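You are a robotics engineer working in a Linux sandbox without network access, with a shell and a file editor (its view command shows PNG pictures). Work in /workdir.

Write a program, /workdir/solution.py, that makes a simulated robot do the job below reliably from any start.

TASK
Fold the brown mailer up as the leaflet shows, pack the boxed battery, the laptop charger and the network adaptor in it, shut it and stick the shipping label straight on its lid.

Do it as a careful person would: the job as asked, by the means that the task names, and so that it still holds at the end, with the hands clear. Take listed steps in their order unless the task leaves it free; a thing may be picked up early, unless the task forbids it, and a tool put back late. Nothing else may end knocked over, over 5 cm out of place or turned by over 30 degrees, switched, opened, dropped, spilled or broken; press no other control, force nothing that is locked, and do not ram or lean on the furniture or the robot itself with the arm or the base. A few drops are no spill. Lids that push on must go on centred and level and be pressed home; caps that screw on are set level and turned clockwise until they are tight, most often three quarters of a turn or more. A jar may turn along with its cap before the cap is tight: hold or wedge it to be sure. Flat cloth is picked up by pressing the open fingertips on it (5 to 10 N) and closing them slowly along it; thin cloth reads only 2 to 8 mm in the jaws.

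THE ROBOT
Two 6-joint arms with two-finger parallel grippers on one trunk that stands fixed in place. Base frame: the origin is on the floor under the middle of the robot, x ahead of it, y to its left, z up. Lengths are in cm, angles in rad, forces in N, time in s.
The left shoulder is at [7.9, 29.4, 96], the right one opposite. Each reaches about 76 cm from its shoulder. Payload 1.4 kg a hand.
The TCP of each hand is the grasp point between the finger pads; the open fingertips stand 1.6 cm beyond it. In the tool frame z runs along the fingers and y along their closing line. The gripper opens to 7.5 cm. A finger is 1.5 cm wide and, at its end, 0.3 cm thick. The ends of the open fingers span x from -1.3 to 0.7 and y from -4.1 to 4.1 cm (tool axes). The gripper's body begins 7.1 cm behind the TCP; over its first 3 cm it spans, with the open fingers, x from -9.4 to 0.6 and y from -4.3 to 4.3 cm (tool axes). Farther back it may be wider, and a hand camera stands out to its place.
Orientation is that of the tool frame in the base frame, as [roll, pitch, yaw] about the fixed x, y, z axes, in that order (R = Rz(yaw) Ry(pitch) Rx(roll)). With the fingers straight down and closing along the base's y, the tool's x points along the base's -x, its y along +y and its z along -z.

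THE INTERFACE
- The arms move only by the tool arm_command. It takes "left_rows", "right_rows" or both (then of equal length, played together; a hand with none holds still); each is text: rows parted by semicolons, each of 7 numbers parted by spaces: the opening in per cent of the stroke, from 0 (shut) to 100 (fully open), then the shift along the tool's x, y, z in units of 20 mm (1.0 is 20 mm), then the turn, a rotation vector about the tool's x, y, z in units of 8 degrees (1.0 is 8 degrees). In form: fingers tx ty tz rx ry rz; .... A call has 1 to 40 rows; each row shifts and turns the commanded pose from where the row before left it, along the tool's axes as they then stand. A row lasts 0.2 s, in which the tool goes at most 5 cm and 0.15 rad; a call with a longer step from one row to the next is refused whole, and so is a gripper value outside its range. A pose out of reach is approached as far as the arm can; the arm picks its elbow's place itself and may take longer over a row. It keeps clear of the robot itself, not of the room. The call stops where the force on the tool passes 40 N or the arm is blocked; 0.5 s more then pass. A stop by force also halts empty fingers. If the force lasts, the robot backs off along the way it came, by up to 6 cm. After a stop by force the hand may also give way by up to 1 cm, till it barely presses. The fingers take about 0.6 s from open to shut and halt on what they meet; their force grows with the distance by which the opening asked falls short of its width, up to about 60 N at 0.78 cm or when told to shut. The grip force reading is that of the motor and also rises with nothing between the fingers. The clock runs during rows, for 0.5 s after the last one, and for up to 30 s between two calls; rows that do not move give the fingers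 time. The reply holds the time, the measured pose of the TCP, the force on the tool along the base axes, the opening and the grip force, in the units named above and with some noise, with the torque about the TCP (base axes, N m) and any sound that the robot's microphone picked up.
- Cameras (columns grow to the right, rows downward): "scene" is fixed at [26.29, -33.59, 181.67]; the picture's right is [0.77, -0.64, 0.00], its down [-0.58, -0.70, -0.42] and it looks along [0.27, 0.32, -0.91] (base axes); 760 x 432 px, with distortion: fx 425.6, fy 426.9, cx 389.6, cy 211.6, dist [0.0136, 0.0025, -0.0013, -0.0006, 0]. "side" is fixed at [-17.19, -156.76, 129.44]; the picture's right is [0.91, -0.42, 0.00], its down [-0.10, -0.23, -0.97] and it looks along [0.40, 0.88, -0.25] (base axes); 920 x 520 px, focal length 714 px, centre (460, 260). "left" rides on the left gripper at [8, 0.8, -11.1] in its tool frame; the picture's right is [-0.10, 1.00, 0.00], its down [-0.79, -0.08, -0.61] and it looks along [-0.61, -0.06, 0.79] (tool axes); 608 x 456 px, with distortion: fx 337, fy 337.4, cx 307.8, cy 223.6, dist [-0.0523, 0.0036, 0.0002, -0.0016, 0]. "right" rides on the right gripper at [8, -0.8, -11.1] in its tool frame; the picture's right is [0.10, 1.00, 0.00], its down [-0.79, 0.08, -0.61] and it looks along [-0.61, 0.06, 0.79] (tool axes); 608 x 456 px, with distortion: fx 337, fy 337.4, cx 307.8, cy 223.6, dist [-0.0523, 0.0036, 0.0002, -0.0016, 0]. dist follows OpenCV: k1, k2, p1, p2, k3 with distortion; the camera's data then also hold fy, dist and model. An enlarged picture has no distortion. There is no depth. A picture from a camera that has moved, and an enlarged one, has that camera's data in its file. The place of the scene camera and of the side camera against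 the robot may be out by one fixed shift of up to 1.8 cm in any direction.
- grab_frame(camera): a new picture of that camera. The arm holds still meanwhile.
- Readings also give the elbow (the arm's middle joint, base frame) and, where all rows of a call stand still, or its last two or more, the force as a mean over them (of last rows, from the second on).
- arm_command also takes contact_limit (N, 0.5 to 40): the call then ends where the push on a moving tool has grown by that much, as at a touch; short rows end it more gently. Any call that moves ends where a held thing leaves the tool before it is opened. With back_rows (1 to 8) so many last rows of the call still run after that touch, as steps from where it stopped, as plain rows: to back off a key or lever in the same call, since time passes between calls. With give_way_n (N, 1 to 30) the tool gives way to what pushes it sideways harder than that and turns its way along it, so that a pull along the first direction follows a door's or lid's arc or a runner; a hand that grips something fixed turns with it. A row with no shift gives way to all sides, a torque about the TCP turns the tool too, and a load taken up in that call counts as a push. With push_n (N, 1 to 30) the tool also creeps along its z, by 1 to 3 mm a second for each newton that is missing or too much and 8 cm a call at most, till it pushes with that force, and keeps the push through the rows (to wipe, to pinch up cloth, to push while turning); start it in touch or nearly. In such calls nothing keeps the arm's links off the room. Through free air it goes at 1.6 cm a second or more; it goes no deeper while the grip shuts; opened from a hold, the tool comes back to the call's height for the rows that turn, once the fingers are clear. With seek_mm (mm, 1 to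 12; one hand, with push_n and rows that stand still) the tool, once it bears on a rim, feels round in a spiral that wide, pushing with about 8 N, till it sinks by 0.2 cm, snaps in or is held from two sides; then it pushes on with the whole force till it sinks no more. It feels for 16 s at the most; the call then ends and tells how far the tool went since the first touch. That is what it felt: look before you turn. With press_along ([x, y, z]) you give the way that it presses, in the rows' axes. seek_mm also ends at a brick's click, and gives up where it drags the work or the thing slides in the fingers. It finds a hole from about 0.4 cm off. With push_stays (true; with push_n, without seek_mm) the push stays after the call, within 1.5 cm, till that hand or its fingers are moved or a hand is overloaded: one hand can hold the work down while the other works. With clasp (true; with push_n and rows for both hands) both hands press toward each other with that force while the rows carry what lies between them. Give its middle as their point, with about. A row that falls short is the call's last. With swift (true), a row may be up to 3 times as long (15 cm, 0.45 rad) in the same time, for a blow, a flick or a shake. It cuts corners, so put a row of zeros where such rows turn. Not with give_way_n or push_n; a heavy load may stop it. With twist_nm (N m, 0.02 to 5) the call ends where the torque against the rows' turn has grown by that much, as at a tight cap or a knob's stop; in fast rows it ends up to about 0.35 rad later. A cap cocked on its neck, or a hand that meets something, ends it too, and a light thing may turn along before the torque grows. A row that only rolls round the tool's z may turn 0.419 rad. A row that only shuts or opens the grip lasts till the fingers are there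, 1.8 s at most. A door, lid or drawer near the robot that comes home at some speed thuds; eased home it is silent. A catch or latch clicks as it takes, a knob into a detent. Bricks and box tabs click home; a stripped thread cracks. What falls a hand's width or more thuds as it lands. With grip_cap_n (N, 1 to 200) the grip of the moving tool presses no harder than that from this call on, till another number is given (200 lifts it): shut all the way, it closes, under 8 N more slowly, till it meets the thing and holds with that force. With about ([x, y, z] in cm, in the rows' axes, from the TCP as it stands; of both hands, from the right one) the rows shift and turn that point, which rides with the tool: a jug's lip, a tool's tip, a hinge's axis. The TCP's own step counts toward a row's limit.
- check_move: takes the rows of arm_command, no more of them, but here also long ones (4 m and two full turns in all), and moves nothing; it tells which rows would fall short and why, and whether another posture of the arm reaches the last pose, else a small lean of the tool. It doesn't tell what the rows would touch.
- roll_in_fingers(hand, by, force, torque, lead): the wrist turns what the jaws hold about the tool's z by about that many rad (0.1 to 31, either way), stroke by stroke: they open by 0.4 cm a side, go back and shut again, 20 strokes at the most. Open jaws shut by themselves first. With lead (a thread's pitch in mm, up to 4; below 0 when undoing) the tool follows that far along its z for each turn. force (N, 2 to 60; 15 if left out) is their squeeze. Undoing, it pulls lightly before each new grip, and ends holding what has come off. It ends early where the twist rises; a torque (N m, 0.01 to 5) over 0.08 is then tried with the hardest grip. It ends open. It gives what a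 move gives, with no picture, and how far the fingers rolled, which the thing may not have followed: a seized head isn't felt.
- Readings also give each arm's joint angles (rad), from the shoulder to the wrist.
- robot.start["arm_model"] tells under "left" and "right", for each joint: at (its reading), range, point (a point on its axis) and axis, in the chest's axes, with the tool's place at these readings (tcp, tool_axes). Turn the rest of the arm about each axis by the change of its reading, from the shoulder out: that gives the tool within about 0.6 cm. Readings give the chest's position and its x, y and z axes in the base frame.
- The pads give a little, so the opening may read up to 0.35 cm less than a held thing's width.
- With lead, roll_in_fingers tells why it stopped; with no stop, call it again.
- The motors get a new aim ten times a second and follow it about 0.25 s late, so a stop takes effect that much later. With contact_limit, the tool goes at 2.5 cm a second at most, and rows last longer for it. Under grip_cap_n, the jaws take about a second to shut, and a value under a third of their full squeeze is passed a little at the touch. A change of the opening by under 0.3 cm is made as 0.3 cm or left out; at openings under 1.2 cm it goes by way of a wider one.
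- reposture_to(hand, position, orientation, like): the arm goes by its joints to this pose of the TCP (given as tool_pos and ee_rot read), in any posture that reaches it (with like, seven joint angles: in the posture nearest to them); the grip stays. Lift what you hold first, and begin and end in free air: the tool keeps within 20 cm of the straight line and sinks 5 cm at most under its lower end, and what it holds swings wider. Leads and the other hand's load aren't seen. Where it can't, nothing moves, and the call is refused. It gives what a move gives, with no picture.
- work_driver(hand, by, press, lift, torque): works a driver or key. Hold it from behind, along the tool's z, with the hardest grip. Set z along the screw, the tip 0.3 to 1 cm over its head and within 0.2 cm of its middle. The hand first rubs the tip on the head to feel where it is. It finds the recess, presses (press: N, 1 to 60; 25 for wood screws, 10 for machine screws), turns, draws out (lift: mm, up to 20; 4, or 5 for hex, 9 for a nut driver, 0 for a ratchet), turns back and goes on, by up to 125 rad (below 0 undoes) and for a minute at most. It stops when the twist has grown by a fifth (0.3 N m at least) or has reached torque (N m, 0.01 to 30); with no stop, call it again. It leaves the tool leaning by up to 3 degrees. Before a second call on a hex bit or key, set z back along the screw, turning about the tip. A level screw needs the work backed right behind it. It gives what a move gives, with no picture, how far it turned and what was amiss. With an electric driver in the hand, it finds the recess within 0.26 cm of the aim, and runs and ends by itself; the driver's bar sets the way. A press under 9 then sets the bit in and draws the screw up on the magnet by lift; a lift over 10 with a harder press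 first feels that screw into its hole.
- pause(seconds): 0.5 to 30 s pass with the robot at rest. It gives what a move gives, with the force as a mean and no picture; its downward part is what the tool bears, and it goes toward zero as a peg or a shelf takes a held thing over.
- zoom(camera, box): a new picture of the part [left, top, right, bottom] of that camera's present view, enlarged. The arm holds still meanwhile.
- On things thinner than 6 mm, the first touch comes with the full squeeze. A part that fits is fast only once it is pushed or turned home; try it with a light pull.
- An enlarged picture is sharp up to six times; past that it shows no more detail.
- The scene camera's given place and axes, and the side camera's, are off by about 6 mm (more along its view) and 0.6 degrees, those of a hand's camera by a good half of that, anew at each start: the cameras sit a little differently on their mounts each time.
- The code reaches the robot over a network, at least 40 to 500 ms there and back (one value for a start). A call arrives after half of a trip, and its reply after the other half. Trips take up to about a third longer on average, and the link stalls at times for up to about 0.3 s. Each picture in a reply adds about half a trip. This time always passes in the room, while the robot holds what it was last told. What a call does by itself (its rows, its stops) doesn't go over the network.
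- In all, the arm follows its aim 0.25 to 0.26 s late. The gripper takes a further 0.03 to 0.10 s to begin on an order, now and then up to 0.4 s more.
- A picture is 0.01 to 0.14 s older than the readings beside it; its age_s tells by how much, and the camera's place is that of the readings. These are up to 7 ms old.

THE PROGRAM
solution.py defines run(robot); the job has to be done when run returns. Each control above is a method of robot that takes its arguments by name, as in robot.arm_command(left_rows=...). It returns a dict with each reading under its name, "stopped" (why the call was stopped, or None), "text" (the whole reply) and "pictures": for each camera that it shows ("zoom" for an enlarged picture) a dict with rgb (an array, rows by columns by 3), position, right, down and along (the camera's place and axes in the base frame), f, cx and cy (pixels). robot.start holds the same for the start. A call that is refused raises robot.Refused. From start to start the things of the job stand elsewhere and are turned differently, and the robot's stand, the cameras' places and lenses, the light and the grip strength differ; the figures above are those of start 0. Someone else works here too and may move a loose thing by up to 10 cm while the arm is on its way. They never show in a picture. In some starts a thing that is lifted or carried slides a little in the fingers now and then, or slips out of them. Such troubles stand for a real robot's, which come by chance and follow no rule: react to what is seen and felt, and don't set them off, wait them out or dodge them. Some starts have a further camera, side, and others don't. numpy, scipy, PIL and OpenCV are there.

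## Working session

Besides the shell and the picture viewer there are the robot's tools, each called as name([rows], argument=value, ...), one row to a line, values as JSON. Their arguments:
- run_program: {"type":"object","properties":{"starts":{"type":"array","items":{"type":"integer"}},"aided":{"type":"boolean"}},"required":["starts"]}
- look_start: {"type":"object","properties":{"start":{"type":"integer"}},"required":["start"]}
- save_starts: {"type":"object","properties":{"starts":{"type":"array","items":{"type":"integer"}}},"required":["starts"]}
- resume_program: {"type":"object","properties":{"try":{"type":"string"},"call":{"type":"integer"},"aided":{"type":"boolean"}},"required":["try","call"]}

Start 0 reads:
clock: 0.0
left_tool_pos: [34.14, 19.81, 95.59]
left_ee_rot: [3.135, -0.006, -3.141]
left_contact_force: [-0.9, 0.0, -0.4]
left_ft_torque: [0.03, 0.01, 0.0]
left_gripper_width: 7.5
left_grip_force: 0.1
left_joint angles: [0.305, 0.272, 0.0, 1.613, 1.264, 1.576, 0.307]
left_elbow: [14.69, 27.3, 121.39]
right_tool_pos: [26.79, -46.1, 99.78]
right_ee_rot: [-3.126, 0.003, 3.14]
right_contact_force: [0.0, 0.6, 0.1]
right_ft_torque: [-0.03, 0.01, 0.02]
right_gripper_width: 7.5
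right_grip_force: 0.1
right_joint angles: [-0.564, 0.093, 0.0, 1.658, 1.381, 1.581, -0.56]
right_elbow: [9.8, -32.39, 122.28]
chest position: [0.01, 0.0, 96.0]
chest axes: [[1.0, 0.0, 0.0], [0.0, 1.0, 0.0], [0.0, 0.0, 1.0]]
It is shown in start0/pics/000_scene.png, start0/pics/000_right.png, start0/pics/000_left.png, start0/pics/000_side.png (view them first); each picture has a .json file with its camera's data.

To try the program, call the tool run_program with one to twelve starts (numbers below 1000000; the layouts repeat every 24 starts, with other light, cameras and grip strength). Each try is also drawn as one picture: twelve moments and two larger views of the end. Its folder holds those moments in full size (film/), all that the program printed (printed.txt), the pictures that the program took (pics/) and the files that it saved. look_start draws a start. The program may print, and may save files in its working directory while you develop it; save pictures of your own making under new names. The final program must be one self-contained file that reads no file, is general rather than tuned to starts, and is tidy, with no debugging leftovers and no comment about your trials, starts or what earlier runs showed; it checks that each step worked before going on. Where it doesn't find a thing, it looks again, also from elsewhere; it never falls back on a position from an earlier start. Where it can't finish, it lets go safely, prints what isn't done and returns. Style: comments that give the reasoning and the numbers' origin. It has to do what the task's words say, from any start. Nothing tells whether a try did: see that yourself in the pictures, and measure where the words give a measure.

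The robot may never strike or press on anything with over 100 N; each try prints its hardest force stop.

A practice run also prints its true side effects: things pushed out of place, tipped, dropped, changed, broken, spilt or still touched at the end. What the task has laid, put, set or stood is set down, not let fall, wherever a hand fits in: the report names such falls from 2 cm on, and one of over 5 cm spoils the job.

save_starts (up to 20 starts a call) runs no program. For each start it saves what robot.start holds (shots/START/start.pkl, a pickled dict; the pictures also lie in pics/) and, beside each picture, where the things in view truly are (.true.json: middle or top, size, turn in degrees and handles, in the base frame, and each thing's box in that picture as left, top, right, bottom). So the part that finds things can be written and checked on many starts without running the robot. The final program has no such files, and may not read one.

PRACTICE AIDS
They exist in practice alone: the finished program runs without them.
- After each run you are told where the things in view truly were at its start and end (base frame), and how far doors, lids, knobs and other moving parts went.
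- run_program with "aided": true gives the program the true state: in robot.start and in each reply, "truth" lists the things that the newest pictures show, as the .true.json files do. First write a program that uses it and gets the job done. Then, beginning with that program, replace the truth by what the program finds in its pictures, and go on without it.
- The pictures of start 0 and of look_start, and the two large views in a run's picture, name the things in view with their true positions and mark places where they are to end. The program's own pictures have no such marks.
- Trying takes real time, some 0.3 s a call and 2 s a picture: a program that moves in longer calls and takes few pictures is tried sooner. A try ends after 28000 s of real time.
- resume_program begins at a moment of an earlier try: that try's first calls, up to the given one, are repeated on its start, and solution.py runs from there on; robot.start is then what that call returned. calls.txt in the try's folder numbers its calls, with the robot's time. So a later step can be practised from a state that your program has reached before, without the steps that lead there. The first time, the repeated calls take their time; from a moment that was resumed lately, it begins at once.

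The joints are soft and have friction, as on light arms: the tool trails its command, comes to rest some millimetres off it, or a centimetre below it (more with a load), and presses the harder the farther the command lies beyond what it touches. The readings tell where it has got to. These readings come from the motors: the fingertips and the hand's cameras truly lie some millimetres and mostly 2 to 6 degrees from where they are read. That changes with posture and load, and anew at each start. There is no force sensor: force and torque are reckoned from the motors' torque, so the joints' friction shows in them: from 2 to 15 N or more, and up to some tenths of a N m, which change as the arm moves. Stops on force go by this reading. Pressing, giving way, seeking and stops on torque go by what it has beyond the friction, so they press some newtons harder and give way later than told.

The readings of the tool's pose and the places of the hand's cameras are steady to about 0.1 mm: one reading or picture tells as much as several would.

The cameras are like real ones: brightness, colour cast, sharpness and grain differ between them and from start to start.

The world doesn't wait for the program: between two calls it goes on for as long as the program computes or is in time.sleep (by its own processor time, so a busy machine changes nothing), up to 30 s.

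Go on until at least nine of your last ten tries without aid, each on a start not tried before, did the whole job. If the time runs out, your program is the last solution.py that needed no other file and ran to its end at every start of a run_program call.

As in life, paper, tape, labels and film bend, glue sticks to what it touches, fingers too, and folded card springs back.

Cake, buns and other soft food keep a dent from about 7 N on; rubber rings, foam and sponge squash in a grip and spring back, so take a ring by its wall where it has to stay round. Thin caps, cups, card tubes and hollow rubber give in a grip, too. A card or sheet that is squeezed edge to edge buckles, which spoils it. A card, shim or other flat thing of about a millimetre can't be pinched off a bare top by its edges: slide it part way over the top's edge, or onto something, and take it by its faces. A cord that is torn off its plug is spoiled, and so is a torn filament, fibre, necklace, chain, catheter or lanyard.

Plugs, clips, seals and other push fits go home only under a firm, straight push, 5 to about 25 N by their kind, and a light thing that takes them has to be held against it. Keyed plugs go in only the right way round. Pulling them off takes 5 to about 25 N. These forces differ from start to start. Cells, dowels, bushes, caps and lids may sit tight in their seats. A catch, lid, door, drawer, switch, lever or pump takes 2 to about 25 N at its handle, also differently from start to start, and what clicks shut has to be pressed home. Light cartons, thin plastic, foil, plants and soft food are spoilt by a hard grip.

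```bash
cd /workdir; ls -laR . | head -50; cat start0/pics/*.json
```

```text
.:
total 16
drwxr-xr-x  4 agent agent 4096 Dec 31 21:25 .
drwxr-xr-x 22 root  root  4096 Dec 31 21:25 ..
drwxr-xr-x  2 agent agent 4096 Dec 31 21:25 pics
drwxr-xr-x  3 agent agent 4096 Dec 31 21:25 start0

./pics:
total 8
drwxr-xr-x 2 agent agent 4096 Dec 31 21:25 .
drwxr-xr-x 4 agent agent 4096 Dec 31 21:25 ..

./start0:
total 12
drwxr-xr-x 3 agent agent 4096 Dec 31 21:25 .
drwxr-xr-x 4 agent agent 4096 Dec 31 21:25 ..
drwxr-xr-x 2 agent agent 4096 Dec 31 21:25 pics

./start0/pics:
total 1636
drwxr-xr-x 2 agent agent   4096 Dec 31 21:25 .
drwxr-xr-x 3 agent agent   4096 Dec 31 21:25 ..
-rw-r--r-- 1 agent agent    276 Jan  1  1970 000_left.json
-rw-r--r-- 1 agent agent 328983 Jan  1  1970 000_left.png
-rw-r--r-- 1 agent agent    277 Jan  1  1970 000_right.json
-rw-r--r-- 1 agent agent 296115 Jan  1  1970 000_right.png
-rw-r--r-- 1 agent agent    274 Jan  1  1970 000_scene.json
-rw-r--r-- 1 agent agent 394940 Jan  1  1970 000_scene.png
-rw-r--r-- 1 agent agent    199 Jan  1  1970 000_side.json
-rw-r--r-- 1 agent agent 621891 Jan  1  1970 000_side.png
{"position": [26.13, 20.55, 106.68], "right": [0.0958, 0.9954, 0.0069], "down": [0.7896, -0.0802, 0.6083], "along": [0.6061, -0.0528, -0.7937], "f": 337.0, "cx": 307.8, "cy": 223.6, "fy": 337.4, "dist": [-0.0523, 0.0036, 0.0002, -0.0016, 0], "model": "radial", "age_s": 0.035}{"position": [18.74, -46.68, 110.88], "right": [-0.0962, 0.9952, -0.0156], "down": [0.7846, 0.0854, 0.6141], "along": [0.6125, 0.0468, -0.7891], "f": 337.0, "cx": 307.8, "cy": 223.6, "fy": 337.4, "dist": [-0.0523, 0.0036, 0.0002, -0.0016, 0], "model": "radial", "age_s": 0.041}{"position": [26.29, -33.59, 181.67], "right": [0.7659, -0.6429, 0.0], "down": [-0.5849, -0.6968, -0.4152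], "along": [0.267, 0.318, -0.9097], "f": 425.6, "cx": 389.6, "cy": 211.6, "fy": 426.9, "dist": [0.0136, 0.0025, -0.0013, -0.0006, 0], "model": "radial", "age_s": 0.023}{"position": [-17.19, -156.76, 129.44], "right": [0.9095, -0.4158, 0.0], "down": [-0.1048, -0.2293, -0.9677], "along": [0.4023, 0.8801, -0.2522], "f": 714.3, "cx": 460.0, "cy": 260.0, "age_s": 0.042}
```

View /workdir/start0/pics/000_scene.png

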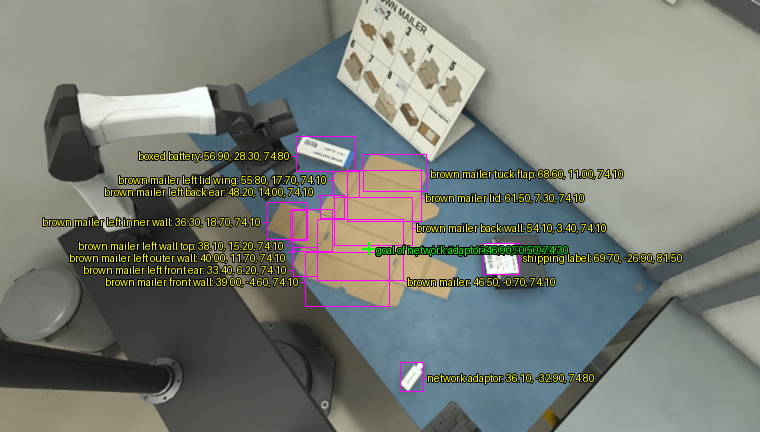

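View /workdir/start0/pics/000_right.png

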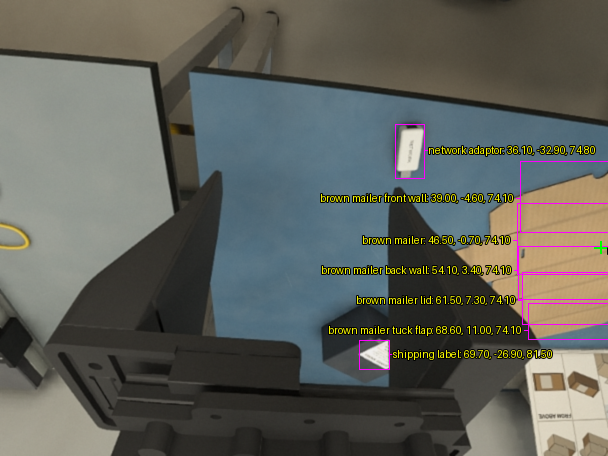

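View /workdir/start0/pics/000_left.png

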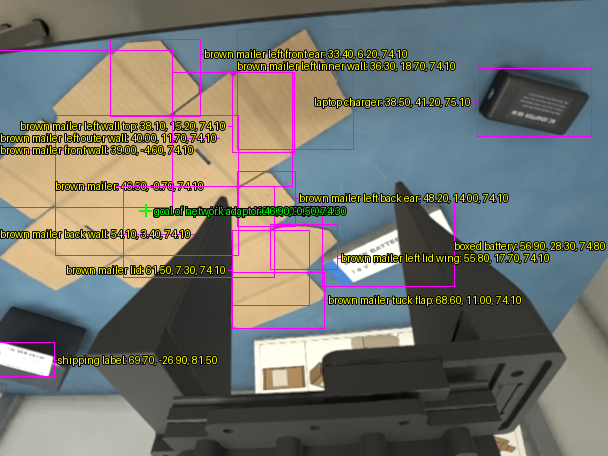

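View /workdir/start0/pics/000_side.png

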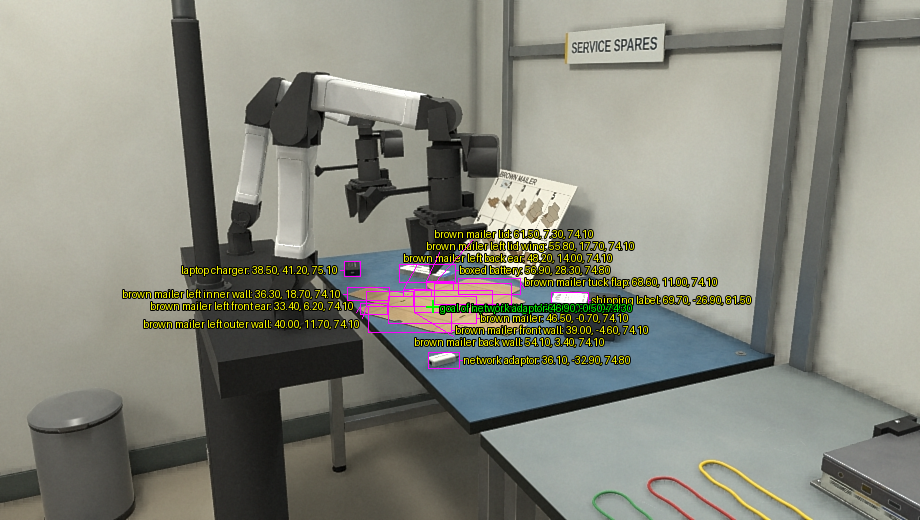

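save_starts(starts=[0,1,2,3,4,5,6,7,8,9,10,11])

```text
shots/0: start.pkl, pics/000_scene.true.json, pics/000_right.true.json, pics/000_left.true.json, pics/000_side.true.json
shots/1: start.pkl, pics/000_scene.true.json, pics/000_right.true.json, pics/000_left.true.json, pics/000_side.true.json
shots/2: start.pkl, pics/000_scene.true.json, pics/000_right.true.json, pics/000_left.true.json, pics/000_side.true.json
shots/3: start.pkl, pics/000_scene.true.json, pics/000_right.true.json, pics/000_left.true.json, pics/000_side.true.json
shots/4: start.pkl, pics/000_scene.true.json, pics/000_right.true.json, pics/000_left.true.json, pics/000_side.true.json
shots/5: start.pkl, pics/000_scene.true.json, pics/000_right.true.json, pics/000_left.true.json, pics/000_side.true.json
shots/6: start.pkl, pics/000_scene.true.json, pics/000_right.true.json, pics/000_left.true.json, pics/000_side.true.json
shots/7: start.pkl, pics/000_scene.true.json, pics/000_right.true.json, pics/000_left.true.json, pics/000_side.true.json
shots/8: start.pkl, pics/000_scene.true.json, pics/000_right.true.json, pics/000_left.true.json, pics/000_side.true.json
shots/9: start.pkl, pics/000_scene.true.json, pics/000_right.true.json, pics/000_left.true.json, pics/000_side.true.json
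shots/10: start.pkl, pics/000_scene.true.json, pics/000_right.true.json, pics/000_left.true.json, pics/000_side.true.json
shots/11: start.pkl, pics/000_scene.true.json, pics/000_right.true.json, pics/000_left.true.json, pics/000_side.true.json
```

```bash
cd /workdir; nproc; free -g; python3 -c "import numpy, scipy, cv2, PIL; print(numpy.__version__, scipy.__version__, cv2.__version__, PIL.__version__)"; python3 --version; pip list 2>/dev/null | head -50
```

```text
2
               total        used        free      shared  buff/cache   available
Mem:               3           0           3           0           0           3
Swap:              0           0           0
2.3.5 1.16.1 4.12.0 12.3.0
Python 3.13.15
```

save_starts(starts=[12,13,14,15,16,17,18,19,20,21,22,23])

```text
shots/12: start.pkl, pics/000_scene.true.json, pics/000_right.true.json, pics/000_left.true.json, pics/000_side.true.json
shots/13: start.pkl, pics/000_scene.true.json, pics/000_right.true.json, pics/000_left.true.json, pics/000_side.true.json
shots/14: start.pkl, pics/000_scene.true.json, pics/000_right.true.json, pics/000_left.true.json, pics/000_side.true.json
shots/15: start.pkl, pics/000_scene.true.json, pics/000_right.true.json, pics/000_left.true.json, pics/000_side.true.json
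shots/16: start.pkl, pics/000_scene.true.json, pics/000_right.true.json, pics/000_left.true.json, pics/000_side.true.json
shots/17: start.pkl, pics/000_scene.true.json, pics/000_right.true.json, pics/000_left.true.json, pics/000_side.true.json
shots/18: start.pkl, pics/000_scene.true.json, pics/000_right.true.json, pics/000_left.true.json, pics/000_side.true.json
shots/19: start.pkl, pics/000_scene.true.json, pics/000_right.true.json, pics/000_left.true.json, pics/000_side.true.json
shots/20: start.pkl, pics/000_scene.true.json, pics/000_right.true.json, pics/000_left.true.json, pics/000_side.true.json
shots/21: start.pkl, pics/000_scene.true.json, pics/000_right.true.json, pics/000_left.true.json, pics/000_side.true.json
shots/22: start.pkl, pics/000_scene.true.json, pics/000_right.true.json, pics/000_left.true.json, pics/000_side.true.json
shots/23: start.pkl, pics/000_scene.true.json, pics/000_right.true.json, pics/000_left.true.json, pics/000_side.true.json
```

```bash
cd /workdir; ls -R shots/0; cat shots/0/pics/000_scene.true.json; echo; python3 -c "
import pickle
s=pickle.load(open('shots/0/start.pkl','rb'))
for k,v in s.items():
    if k=='pictures':
        for c,p in v.items(): print(c,{a:(b if a!='rgb' else b.shape) for a,b in p.items()})
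    else: print(k,v)
"
```

```text
shots/0:
pics
start.pkl

shots/0/pics:
000_left.json
000_left.png
000_left.true.json
000_right.json
000_right.png
000_right.true.json
000_scene.json
000_scene.png
000_scene.true.json
000_side.json
000_side.png
000_side.true.json
{"time_s": 0.0, "things": [{"name": "brown mailer", "centre": [46.5, -0.7, 74.1], "size": [20.6, 9.8, 0.3], "yaw": -62.0, "tilt": 0, "foot_top_z": [74.0, 74.3], "box": [317, 219, 403, 280]}, {"name": "boxed battery", "centre": [56.9, 28.3, 74.8], "size": [16.4, 5.6, 1.7], "yaw": 120.0, "tilt": 0, "foot_top_z": [74.0, 75.7], "box": [296, 136, 355, 171]}, {"name": "brown mailer inside", "top": [46.9, -0.5, 74.3], "size": [16.2, 7.1], "yaw": -62.0}, {"name": "laptop charger", "centre": [38.5, 41.2, 75.1], "size": [9.2, 4.4, 2.3], "yaw": -105.0, "tilt": 0, "foot_top_z": [74.0, 76.3]}, {"name": "network adaptor", "centre": [36.1, -32.9, 74.8], "size": [6.6, 2.6, 1.6], "yaw": 10.0, "tilt": 0, "foot_top_z": [74.0, 75.6], "box": [400, 362, 423, 391]}, {"name": "shipping label", "centre": [69.7, -26.9, 81.5], "size": [7.6, 7.6, 0.0], "yaw": -128.0, "tilt": 0, "foot_top_z": [81.5, 81.6], "box": [483, 243, 519, 274]}, {"name": "brown mailer left inner wall", "centre": [36.3, 18.7, 74.1], "handles": [[34.9, 21.2, 74.1]], "moves": "turns", "axis": [0.88, 0.47, 0.0], "pivot": [37.9, 15.5, 74.1], "now": 0.0, "shut_open": [90.0, 0.0], "box": [267, 202, 306, 239]}, {"name": "brown mailer left wall top", "centre": [38.1, 15.2, 74.1], "moves": "turns", "axis": [0.88, 0.47, 0.0], "pivot": [38.3, 14.9, 74.1], "now": 0.0, "shut_open": [90.0, 0.0], "box": [290, 210, 307, 240]}, {"name": "brown mailer left outer wall", "centre": [40.0, 11.7, 74.1], "moves": "turns", "axis": [0.88, 0.47, 0.0], "pivot": [41.7, 8.5, 74.1], "now": -0.0, "shut_open":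 [90.0, 0.0], "box": [292, 209, 332, 251]}, {"name": "brown mailer left front ear", "centre": [33.4, 6.2, 74.1], "handles": [[33.0, 7.7, 74.1]], "moves": "turns", "axis": [0.88, 0.47, 0.0], "pivot": [34.2, 4.1, 74.1], "now": -0.0, "shut_open": [90.0, 0.0], "box": [293, 247, 317, 276]}, {"name": "brown mailer left back ear", "centre": [48.2, 14.0, 74.1], "handles": [[47.2, 15.2, 74.1]], "moves": "turns", "axis": [0.88, 0.47, 0.0], "pivot": [49.5, 12.2, 74.1], "now": 0.0, "shut_open": [90.0, 0.0], "box": [320, 195, 344, 218]}, {"name": "brown mailer left lid wing", "centre": [55.8, 17.7, 74.1], "handles": [[55.2, 20.7, 74.1]], "moves": "turns", "axis": [0.88, 0.47, 0.0], "pivot": [57.0, 15.3, 74.1], "now": 0.0, "shut_open": [90.0, 0.0], "box": [333, 171, 359, 197]}, {"name": "brown mailer front wall", "centre": [39.0, -4.6, 74.1], "moves": "turns", "axis": [-0.47, 0.88, 0.0], "pivot": [42.2, -2.9, 74.1], "now": -0.0, "shut_open": [90.0, 0.0], "box": [305, 252, 389, 306]}, {"name": "brown mailer back wall", "centre": [54.1, 3.4, 74.1], "moves": "turns", "axis": [0.47, -0.88, 0.0], "pivot": [50.8, 1.6, 74.1], "now": -0.0, "shut_open": [90.0, 0.0], "box": [334, 197, 412, 245]}, {"name": "brown mailer lid", "centre": [61.5, 7.3, 74.1], "moves": "turns", "axis": [0.47, -0.88, 0.0], "pivot": [57.3, 5.1, 74.1], "now": -0.0, "shut_open": [90.0, 0.0], "box": [347, 170, 421, 221]}, {"name": "brown mailer tuck flap", "centre": [68.6, 11.0, 74.1], "handles": [[70.8, 12.2, 74.1]], "moves": "turns", "axis": [0.47, -0.88, 0.0], "pivot": [65.7, 9.5, 74.1], "now": -0.0, "shut_open": [90.0, 0.0], "box": [363, 154, 426, 191]}]}
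stopped None
text clock: 0.0
left_tool_pos: [34.14, 19.81, 95.59]
left_ee_rot: [3.135, -0.006, -3.141]
left_contact_force: [-0.9, 0.0, -0.4]
left_ft_torque: [0.03, 0.01, 0.0]
left_gripper_width: 7.5
left_grip_force: 0.1
left_joint angles: [0.305, 0.272, 0.0, 1.613, 1.264, 1.576, 0.307]
left_elbow: [14.69, 27.3, 121.39]
right_tool_pos: [26.79, -46.1, 99.78]
right_ee_rot: [-3.126, 0.003, 3.14]
right_contact_force: [0.0, 0.6, 0.1]
right_ft_torque: [-0.03, 0.01, 0.02]
right_gripper_width: 7.5
right_grip_force: 0.1
right_joint angles: [-0.564, 0.093, 0.0, 1.658, 1.381, 1.581, -0.56]
right_elbow: [9.8, -32.39, 122.28]
chest position: [0.01, 0.0, 96.0]
chest axes: [[1.0, 0.0, 0.0], [0.0, 1.0, 0.0], [0.0, 0.0, 1.0]]
clock 0.0
left_tool_pos [34.14, 19.81, 95.59]
left_ee_rot [3.135, -0.006, -3.141]
left_contact_force [-0.9, 0.0, -0.4]
left_ft_torque [0.03, 0.01, 0.0]
left_gripper_width 7.5
left_grip_force 0.1
left_joint angles [0.305, 0.272, 0.0, 1.613, 1.264, 1.576, 0.307]
left_elbow [14.69, 27.3, 121.39]
right_tool_pos [26.79, -46.1, 99.78]
right_ee_rot [-3.126, 0.003, 3.14]
right_contact_force [0.0, 0.6, 0.1]
right_ft_torque [-0.03, 0.01, 0.02]
right_gripper_width 7.5
right_grip_force 0.1
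right_joint angles [-0.564, 0.093, 0.0, 1.658, 1.381, 1.581, -0.56]
right_elbow [9.8, -32.39, 122.28]
chest position [0.01, 0.0, 96.0]
chest axes [[1.0, 0.0, 0.0], [0.0, 1.0, 0.0], [0.0, 0.0, 1.0]]
scene {'position': array([ 26.29, -33.59, 181.67]), 'right': array([ 0.7659, -0.6429,  0.    ]), 'down': array([-0.5849, -0.6968, -0.4152]), 'along': array([ 0.267 ,  0.318 , -0.9097]), 'f': 425.6, 'cx': 389.6, 'cy': 211.6, 'fy': 426.9, 'dist': array([ 0.0136,  0.0025, -0.0013, -0.0006,  0.    ]), 'model': 'radial', 'age_s': 0.023, 'rgb': (432, 760, 3)}
right {'position': array([ 18.74, -46.68, 110.88]), 'right': array([-0.0962,  0.9952, -0.0156]), 'down': array([0.7846, 0.0854, 0.6141]), 'along': array([ 0.6125,  0.0468, -0.7891]), 'f': 337.0, 'cx': 307.8, 'cy': 223.6, 'fy': 337.4, 'dist': array([-0.0523,  0.0036,  0.0002, -0.0016,  0.    ]), 'model': 'radial', 'age_s': 0.041, 'rgb': (456, 608, 3)}
left {'position': array([ 26.13,  20.55, 106.68]), 'right': array([0.0958, 0.9954, 0.0069]), 'down': array([ 0.7896, -0.0802,  0.6083]), 'along': array([ 0.6061, -0.0528, -0.7937]), 'f': 337.0, 'cx': 307.8, 'cy': 223.6, 'fy': 337.4, 'dist': array([-0.0523,  0.0036,  0.0002, -0.0016,  0.    ]), 'model': 'radial', 'age_s': 0.035, 'rgb': (456, 608, 3)}
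side {'position': array([ -17.19, -156.76,  129.44]), 'right': array([ 0.9095, -0.4158,  0.    ]), 'down': array([-0.1048, -0.2293, -0.9677]), 'along': array([ 0.4023,  0.8801, -0.2522]), 'f': 714.3, 'cx': 460.0, 'cy': 260.0, 'age_s': 0.042, 'rgb': (520, 920, 3)}
arm_model {'left': {'at': [0.30613, 0.27245, 0.0, 1.61199, 1.26397, 1.57673, 0.30683], 'range': [[-2.58309, 3.01942], [-1.53589, 2.05949], [0.0, 0.0], [0.03491, 3.05433], [-1.53589, 1.53589], [0.03491, 3.10669], [-2.05949, 2.05949]], 'point': [[6.0, 30.0, -4.09], [7.91, 29.39, 0.0], [7.91, 29.39, 0.0], [14.68, 27.25, 25.43], [38.66, 19.67, 23.58], [42.38, 18.5, 16.15], [38.6, 19.71, 12.65]], 'axis': [[0.0, 0.0, -1.0], [0.3014, 0.9535, 0.0], [0.0, 0.0, 0.0], [0.3014, 0.9535, 0.0], [0.3014, 0.9535, 0.0], [0.9535, -0.3014, -0.0068], [0.0047, -0.0076, 1.0]], 'slides': [False, False, False, False, False, False, False], 'tcp': [34.14, 19.81, -0.43], 'tool_axes': [[-1.0, -0.0005, 0.0047], [-0.0005, 1.0, 0.0076], [-0.0047, 0.0076, -1.0]]}, 'right': {'at': [-0.56304, 0.09303, 0.0, 1.65736, 1.38038, 1.58162, -0.56095], 'range': [[-2.58309, 3.01942], [-1.53589, 2.05949], [0.0, 0.0], [0.03491, 3.05433], [-1.53589, 1.53589], [0.03491, 3.10669], [-2.05949, 2.05949]], 'point': [[6.0, -30.0, -4.09], [7.69, -31.07, 0.0], [7.69, -31.07, 0.0], [9.77, -32.38, 26.29], [31.06, -45.82, 27.81], [34.46, -47.97, 20.46], [31.14, -45.91, 16.88]], 'axis': [[0.0, 0.0, 1.0], [0.5338, 0.8456, 0.0], [0.0, 0.0, 0.0], [0.5338, 0.8456, 0.0], [0.5338, 0.8456, 0.0], [-0.8455, 0.5338, -0.0107], [0.0033, -0.0149, -0.9999]], 'slides': [False, False, False, False, False, False, False], 'tcp': [26.78, -46.1, 3.77], 'tool_axes': [[-1.0, 0.0023, -0.0033], [0.0023, 0.9999, -0.0149], [0.0033, -0.0149, -0.9999]]}}
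```

```bash
cd /workdir; python3 -c "
import json,pickle,os
import numpy as np
for i in range(24):
    d={}
    for c in ['scene','left','right','side']:
        f=f'shots/{i}/pics/000_{c}.true.json'
        if os.path.exists(f):
            for t in json.load(open(f))['things']: d[t['name']]=t
    s=pickle.load(open(f'shots/{i}/start.pkl','rb'))
    print(i, list(s['pictures']), s['pictures']['scene']['position'], s['chest position'], s['left_tool_pos'], s['right_tool_pos'])
    for n,t in d.items():
        if 'size' in t: print('   ',n,t.get('centre',t.get('top')),t['size'],t['yaw'])
"
python3 -c "
import cv2, numpy as np
ims=[cv2.imread(f'/workdir/shots/{i}/pics/000_scene.png') for i in range(24)]
print([i.shape for i in ims])
for k in range(2):
    rows=[np.hstack([cv2.resize(ims[k*12+r*3+c],(640,364)) for c in range(3)]) for r in range(4)]
    cv2.imwrite(f'/workdir/pics/scenes{k}.png',np.vstack(rows))
"
```

```text
0 ['scene', 'right', 'left', 'side'] [ 26.29 -33.59 181.67] [0.01, 0.0, 96.0] [34.14, 19.81, 95.59] [26.79, -46.1, 99.78]
    brown mailer [46.5, -0.7, 74.1] [20.6, 9.8, 0.3] -62.0
    boxed battery [56.9, 28.3, 74.8] [16.4, 5.6, 1.7] 120.0
    brown mailer inside [46.9, -0.5, 74.3] [16.2, 7.1] -62.0
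    laptop charger [38.5, 41.2, 75.1] [9.2, 4.4, 2.3] -105.0
    network adaptor [36.1, -32.9, 74.8] [6.6, 2.6, 1.6] 10.0
    shipping label [69.7, -26.9, 81.5] [7.6, 7.6, 0.0] -128.0
1 ['scene', 'right', 'left', 'side'] [ 8.0000e-02 -2.5430e+01  2.1506e+02] [0.01, -0.0, 96.0] [30.2, 14.58, 97.98] [29.4, -15.86, 99.19]
    brown mailer [47.5, -4.1, 74.1] [20.6, 9.8, 0.3] -110.0
    boxed battery [57.1, 28.3, 74.8] [16.4, 5.6, 1.7] 23.0
    brown mailer inside [47.9, -4.3, 74.3] [16.2, 7.1] -110.0
    laptop charger [47.9, 43.0, 75.1] [9.2, 4.4, 2.3] 1.0
    network adaptor [30.8, -29.4, 74.8] [6.6, 2.6, 1.6] 145.0
    shipping label [55.2, -39.1, 81.5] [7.6, 7.6, 0.0] -70.0
2 ['scene', 'right', 'left', 'side'] [ 13.89   1.58 187.5 ] [0.0, 0.01, 96.01] [23.99, 49.33, 99.41] [28.05, -43.86, 95.44]
    brown mailer [40.6, 6.5, 74.1] [20.6, 9.8, 0.3] -86.0
    boxed battery [58.7, 35.0, 74.8] [16.4, 5.6, 1.7] -123.0
    brown mailer inside [41.0, 6.5, 74.3] [16.2, 7.1] -86.0
    laptop charger [39.9, 42.4, 75.1] [9.2, 4.4, 2.3] -35.0
    network adaptor [54.7, -20.4, 74.8] [6.6, 2.6, 1.6] 161.0
    shipping label [64.8, -32.1, 81.5] [7.6, 7.6, 0.0] -76.0
3 ['scene', 'right', 'left', 'side'] [ 45.62  -3.37 184.46] [0.01, 0.01, 96.0] [25.74, 46.49, 101.37] [25.49, -8.72, 100.39]
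    brown mailer [42.4, 2.2, 74.1] [20.6, 9.8, 0.3] -100.0
    boxed battery [56.8, 42.6, 74.8] [16.4, 5.6, 1.7] 141.0
    brown mailer inside [42.8, 2.2, 74.3] [16.2, 7.1] -100.0
    laptop charger [62.3, 25.4, 75.1] [9.2, 4.4, 2.3] -168.0
    network adaptor [37.4, -32.0, 74.8] [6.6, 2.6, 1.6] 8.0
    shipping label [46.8, -37.3, 81.5] [7.6, 7.6, 0.0] -77.0
4 ['scene', 'right', 'left', 'side'] [ 11.31  -9.11 215.48] [-0.01, -0.0, 95.97] [32.77, 22.15, 99.03] [27.89, -44.15, 100.6]
    brown mailer [45.3, 2.2, 74.1] [20.6, 9.8, 0.3] -81.0
    boxed battery [56.8, 41.1, 74.8] [16.4, 5.6, 1.7] -91.0
    brown mailer inside [45.7, 2.2, 74.3] [16.2, 7.1] -81.0
    laptop charger [33.1, 35.3, 75.1] [9.2, 4.4, 2.3] 85.0
    network adaptor [58.2, -16.3, 74.8] [6.6, 2.6, 1.6] 33.0
    shipping label [58.4, -30.0, 81.5] [7.6, 7.6, 0.0] -102.0
5 ['scene', 'right', 'left', 'side'] [ 17.77 -14.29 178.29] [-0.0, 0.0, 95.98] [26.57, 46.08, 95.42] [29.97, -14.83, 97.57]
    brown mailer [43.8, 1.0, 74.1] [20.6, 9.8, 0.3] -82.0
    boxed battery [65.4, 29.9, 74.8] [16.4, 5.6, 1.7] 63.0
    brown mailer inside [44.2, 1.0, 74.3] [16.2, 7.1] -82.0
    laptop charger [49.8, 38.4, 75.1] [9.2, 4.4, 2.3] 159.0
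    network adaptor [44.2, -38.0, 74.8] [6.6, 2.6, 1.6] 30.0
    shipping label [54.9, -39.8, 81.5] [7.6, 7.6, 0.0] -96.0
6 ['scene', 'right', 'left', 'side'] [ 28.8   11.27 191.48] [0.0, -0.0, 96.0] [24.09, 48.76, 100.81] [28.16, -43.95, 95.47]
    brown mailer [43.8, 8.6, 74.1] [20.6, 9.8, 0.3] -87.0
    boxed battery [59.6, 38.1, 74.8] [16.4, 5.6, 1.7] -166.0
    brown mailer inside [44.2, 8.6, 74.3] [16.2, 7.1] -87.0
    laptop charger [43.3, 39.9, 75.1] [9.2, 4.4, 2.3] 39.0
    network adaptor [48.9, -24.1, 74.8] [6.6, 2.6, 1.6] 16.0
    shipping label [63.5, -37.6, 81.5] [7.6, 7.6, 0.0] -79.0
    label feeder [67.9, -36.7, 77.7] [12.0, 11.8, 7.5] -79.0
7 ['scene', 'right', 'left', 'side'] [3.0280e+01 4.0000e-02 1.8011e+02] [0.01, 0.01, 96.01] [25.11, 47.75, 100.95] [32.38, -8.55, 95.57]
    brown mailer [47.3, 6.5, 74.1] [20.6, 9.8, 0.3] -113.0
    boxed battery [64.9, 27.1, 74.8] [16.4, 5.6, 1.7] -83.0
    brown mailer inside [47.6, 6.3, 74.3] [16.2, 7.1] -113.0
    laptop charger [47.2, 35.8, 75.1] [9.2, 4.4, 2.3] 17.0
    network adaptor [57.1, -28.1, 74.8] [6.6, 2.6, 1.6] -5.0
    shipping label [67.7, -26.7, 81.5] [7.6, 7.6, 0.0] -126.0
8 ['scene', 'right', 'left', 'side'] [ 68.13 -37.79 219.27] [-0.01, -0.0, 96.0] [35.01, 18.5, 95.55] [34.23, -50.5, 95.44]
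    brown mailer [31.4, 4.0, 74.1] [20.6, 9.8, 0.3] -106.0
    boxed battery [50.7, 36.2, 74.8] [16.4, 5.6, 1.7] 78.0
    brown mailer inside [31.8, 3.9, 74.3] [16.2, 7.1] -106.0
    laptop charger [37.3, 41.3, 75.1] [9.2, 4.4, 2.3] -82.0
    network adaptor [28.9, -42.4, 74.8] [6.6, 2.6, 1.6] -94.0
    shipping label [52.6, -27.8, 81.5] [7.6, 7.6, 0.0] -69.0
9 ['scene', 'right', 'left', 'side'] [ 54.92 -12.79 184.69] [-0.01, -0.0, 95.99] [29.84, 14.99, 99.7] [27.99, -43.2, 95.4]
    brown mailer [45.6, 6.7, 74.1] [20.6, 9.8, 0.3] -110.0
    boxed battery [54.6, 42.4, 74.8] [16.4, 5.6, 1.7] 57.0
    brown mailer inside [46.0, 6.6, 74.3] [16.2, 7.1] -110.0
    laptop charger [35.0, 46.7, 75.1] [9.2, 4.4, 2.3] -83.0
    network adaptor [49.6, -25.3, 74.8] [6.6, 2.6, 1.6] 17.0
    shipping label [53.8, -37.0, 81.5] [7.6, 7.6, 0.0] -91.0
    label feeder [58.3, -37.1, 77.7] [12.0, 11.8, 7.5] -91.0
10 ['scene', 'right', 'left', 'side'] [ 74.76 -42.93 167.34] [-0.02, 0.01, 96.0] [31.24, 10.46, 95.54] [29.06, -16.29, 100.92]
    brown mailer [38.1, -4.1, 74.1] [20.6, 9.8, 0.3] -88.0
    boxed battery [35.9, 37.7, 74.8] [16.4, 5.6, 1.7] -99.0
    brown mailer inside [38.5, -4.1, 74.3] [16.2, 7.1] -88.0
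    laptop charger [62.1, 20.1, 75.1] [9.2, 4.4, 2.3] -177.0
    network adaptor [30.4, -34.3, 74.8] [6.6, 2.6, 1.6] -54.0
    shipping label [62.1, -24.1, 81.5] [7.6, 7.6, 0.0] -93.0
11 ['scene', 'right', 'left', 'side'] [ 19.92  -6.21 189.84] [-0.02, -0.0, 95.99] [27.03, 4.76, 95.56] [33.69, -20.66, 95.52]
    brown mailer [40.3, -12.5, 74.1] [20.6, 9.8, 0.3] 32.0
    boxed battery [54.7, 27.2, 74.8] [16.4, 5.6, 1.7] 155.0
    brown mailer inside [40.1, -12.2, 74.3] [16.2, 7.1] 32.0
    laptop charger [30.5, 31.7, 75.1] [9.2, 4.4, 2.3] -147.0
    network adaptor [26.5, -31.5, 74.8] [6.6, 2.6, 1.6] 41.0
    shipping label [43.4, -39.2, 81.5] [7.6, 7.6, 0.0] -81.0
12 ['scene', 'right', 'left', 'side'] [  9.22  23.5  218.73] [0.01, -0.0, 96.0] [34.89, 18.82, 95.55] [26.47, -46.28, 99.27]
    brown mailer [52.2, 8.5, 74.1] [20.6, 9.8, 0.3] 109.0
    boxed battery [66.7, 27.1, 74.8] [16.4, 5.6, 1.7] -3.0
    brown mailer inside [51.8, 8.4, 74.3] [16.2, 7.1] 109.0
    laptop charger [49.6, 35.5, 75.1] [9.2, 4.4, 2.3] 153.0
    network adaptor [38.6, -50.2, 74.8] [6.6, 2.6, 1.6] 136.0
    shipping label [66.3, -35.6, 81.5] [7.6, 7.6, 0.0] -115.0
13 ['scene', 'right', 'left', 'side'] [  1.19 -10.35 220.72] [-0.01, 0.01, 95.98] [32.71, 7.79, 95.53] [30.19, -55.48, 95.59]
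    brown mailer [37.6, -9.6, 74.1] [20.6, 9.8, 0.3] -78.0
    boxed battery [50.1, 28.2, 74.8] [16.4, 5.6, 1.7] 94.0
    brown mailer inside [37.9, -9.5, 74.3] [16.2, 7.1] -78.0
    laptop charger [40.4, 39.9, 75.1] [9.2, 4.4, 2.3] -1.0
    network adaptor [54.9, -28.8, 74.8] [6.6, 2.6, 1.6] 130.0
    shipping label [54.6, -45.1, 81.5] [7.6, 7.6, 0.0] -94.0
14 ['scene', 'right', 'left', 'side'] [ 20.11   0.89 184.5 ] [0.01, -0.0, 95.98] [35.32, 18.3, 95.53] [32.18, -8.65, 95.54]
    brown mailer [47.6, 2.0, 74.1] [20.6, 9.8, 0.3] -120.0
    boxed battery [52.0, 40.3, 74.8] [16.4, 5.6, 1.7] 109.0
    brown mailer inside [47.9, 1.8, 74.3] [16.2, 7.1] -120.0
    laptop charger [31.2, 43.1, 75.1] [9.2, 4.4, 2.3] 69.0
    network adaptor [36.7, -32.8, 74.8] [6.6, 2.6, 1.6] -91.0
    shipping label [56.2, -30.5, 81.5] [7.6, 7.6, 0.0] -108.0
15 ['scene', 'right', 'left', 'side'] [ 39.33  19.48 192.49] [0.01, -0.0, 96.02] [32.51, 22.1, 95.5] [26.54, -5.76, 95.55]
    brown mailer [50.8, 15.6, 74.1] [20.6, 9.8, 0.3] 54.0
    boxed battery [54.6, 46.0, 74.8] [16.4, 5.6, 1.7] 23.0
    brown mailer inside [50.4, 15.9, 74.3] [16.2, 7.1] 54.0
    laptop charger [36.5, 45.6, 75.1] [9.2, 4.4, 2.3] -72.0
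    network adaptor [31.9, -27.8, 74.8] [6.6, 2.6, 1.6] 62.0
    shipping label [45.5, -30.5, 81.5] [7.6, 7.6, 0.0] -97.0
16 ['scene', 'right', 'left', 'side'] [ 57.59  -2.77 188.14] [-0.01, -0.01, 96.01] [31.04, 11.43, 95.57] [30.18, -14.1, 101.51]
    brown mailer [39.0, -3.7, 74.1] [20.6, 9.8, 0.3] -78.0
    boxed battery [58.6, 26.4, 74.8] [16.4, 5.6, 1.7] 80.0
    brown mailer inside [39.4, -3.6, 74.3] [16.2, 7.1] -78.0
    laptop charger [44.9, 33.5, 75.1] [9.2, 4.4, 2.3] 121.0
    network adaptor [53.8, -23.3, 74.8] [6.6, 2.6, 1.6] -92.0
    shipping label [43.2, -46.2, 81.5] [7.6, 7.6, 0.0] -65.0
17 ['scene', 'right', 'left', 'side'] [ 26.33 -11.27 183.71] [-0.02, 0.02, 96.01] [21.93, 49.91, 99.5] [27.02, -4.65, 98.32]
    brown mailer [46.3, 11.0, 74.1] [20.6, 9.8, 0.3] -131.0
    boxed battery [56.3, 42.3, 74.8] [16.4, 5.6, 1.7] -80.0
    brown mailer inside [46.6, 10.7, 74.3] [16.2, 7.1] -131.0
    laptop charger [40.1, 38.3, 75.1] [9.2, 4.4, 2.3] 157.0
    network adaptor [35.0, -16.1, 74.8] [6.6, 2.6, 1.6] -124.0
    shipping label [44.6, -29.2, 81.5] [7.6, 7.6, 0.0] -65.0
    label feeder [48.6, -27.3, 77.7] [12.0, 11.8, 7.5] -65.0
18 ['scene', 'right', 'left', 'side'] [ -9.32 -10.54 213.45] [-0.0, -0.01, 96.01] [27.27, 3.09, 95.52] [26.9, -28.92, 101.56]
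    brown mailer [46.4, -21.0, 74.1] [20.6, 9.8, 0.3] -16.0
    boxed battery [40.9, 26.0, 74.8] [16.4, 5.6, 1.7] -12.0
    brown mailer inside [46.6, -20.6, 74.3] [16.2, 7.1] -16.0
    laptop charger [30.1, 11.0, 75.1] [9.2, 4.4, 2.3] 158.0
    network adaptor [27.8, -36.9, 74.8] [6.6, 2.6, 1.6] 95.0
    shipping label [35.1, -38.5, 81.5] [7.6, 7.6, 0.0] -115.0
    label feeder [39.2, -40.4, 77.7] [12.0, 11.8, 7.5] -115.0
19 ['scene', 'right', 'left', 'side'] [ 24.1   -8.23 182.23] [-0.0, 0.01, 96.02] [26.55, 45.95, 95.49] [25.78, -47.01, 97.74]
    brown mailer [49.2, 0.9, 74.1] [20.6, 9.8, 0.3] 122.0
    boxed battery [58.3, 30.8, 74.8] [16.4, 5.6, 1.7] -99.0
    brown mailer inside [48.9, 0.6, 74.3] [16.2, 7.1] 122.0
    laptop charger [48.2, 28.4, 75.1] [9.2, 4.4, 2.3] 51.0
    network adaptor [44.7, -29.5, 74.8] [6.6, 2.6, 1.6] 129.0
    shipping label [59.6, -40.6, 81.5] [7.6, 7.6, 0.0] -73.0
    label feeder [63.9, -39.3, 77.7] [12.0, 11.8, 7.5] -73.0
20 ['scene', 'right', 'left', 'side'] [ 64.5  -12.51 187.2 ] [0.01, -0.0, 95.98] [26.61, 5.4, 95.57] [37.63, -28.81, 95.53]
    brown mailer [36.9, -7.4, 74.1] [20.6, 9.8, 0.3] -110.0
    boxed battery [37.4, 27.7, 74.8] [16.4, 5.6, 1.7] -160.0
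    brown mailer inside [37.3, -7.6, 74.3] [16.2, 7.1] -110.0
    laptop charger [54.7, 22.6, 75.1] [9.2, 4.4, 2.3] 133.0
    network adaptor [35.6, -50.8, 74.8] [6.6, 2.6, 1.6] -155.0
    shipping label [56.0, -42.2, 81.5] [7.6, 7.6, 0.0] -63.0
21 ['scene', 'right', 'left', 'side'] [ 20.19  -5.72 184.66] [-0.01, 0.0, 96.0] [26.75, 45.64, 101.14] [35.62, -17.29, 95.57]
    brown mailer [43.4, -4.5, 74.1] [20.6, 9.8, 0.3] -93.0
    boxed battery [51.1, 34.3, 74.8] [16.4, 5.6, 1.7] -162.0
    brown mailer inside [43.8, -4.5, 74.3] [16.2, 7.1] -93.0
    laptop charger [67.2, 39.2, 75.1] [9.2, 4.4, 2.3] 41.0
    network adaptor [51.5, -43.3, 74.8] [6.6, 2.6, 1.6] -47.0
    shipping label [69.8, -31.0, 81.5] [7.6, 7.6, 0.0] -102.0
22 ['scene', 'right', 'left', 'side'] [ 40.27 -13.83 222.45] [-0.01, -0.0, 96.01] [32.64, 8.03, 95.54] [31.73, -23.41, 99.8]
    brown mailer [36.0, -4.2, 74.1] [20.6, 9.8, 0.3] -111.0
    boxed battery [33.9, 33.5, 74.8] [16.4, 5.6, 1.7] -35.0
    brown mailer inside [36.4, -4.4, 74.3] [16.2, 7.1] -111.0
    laptop charger [27.2, 18.0, 75.1] [9.2, 4.4, 2.3] -158.0
    network adaptor [30.6, -44.8, 74.8] [6.6, 2.6, 1.6] -108.0
    shipping label [47.5, -42.2, 81.5] [7.6, 7.6, 0.0] -56.0
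23 ['scene', 'right', 'left', 'side'] [  3.8  -41.82 210.72] [-0.0, 0.01, 96.0] [26.9, 5.53, 95.55] [32.42, -22.59, 99.02]
    brown mailer [36.4, -7.2, 74.1] [20.6, 9.8, 0.3] -80.0
    boxed battery [55.2, 22.4, 74.8] [16.4, 5.6, 1.7] -170.0
    brown mailer inside [36.8, -7.1, 74.3] [16.2, 7.1] -80.0
    laptop charger [33.2, 30.5, 75.1] [9.2, 4.4, 2.3] 22.0
    network adaptor [30.6, -36.5, 74.8] [6.6, 2.6, 1.6] -91.0
    shipping label [37.4, -45.7, 81.5] [7.6, 7.6, 0.0] -94.0
[(432, 760, 3), (432, 760, 3), (432, 760, 3), (432, 760, 3), (432, 760, 3), (432, 760, 3), (432, 760, 3), (432, 760, 3), (432, 760, 3), (432, 760, 3), (432, 760, 3), (432, 760, 3), (432, 760, 3), (432, 760, 3), (432, 760, 3), (432, 760, 3), (432, 760, 3), (432, 760, 3), (432, 760, 3), (432, 760, 3), (432, 760, 3), (432, 760, 3), (432, 760, 3), (432, 760, 3)]
```

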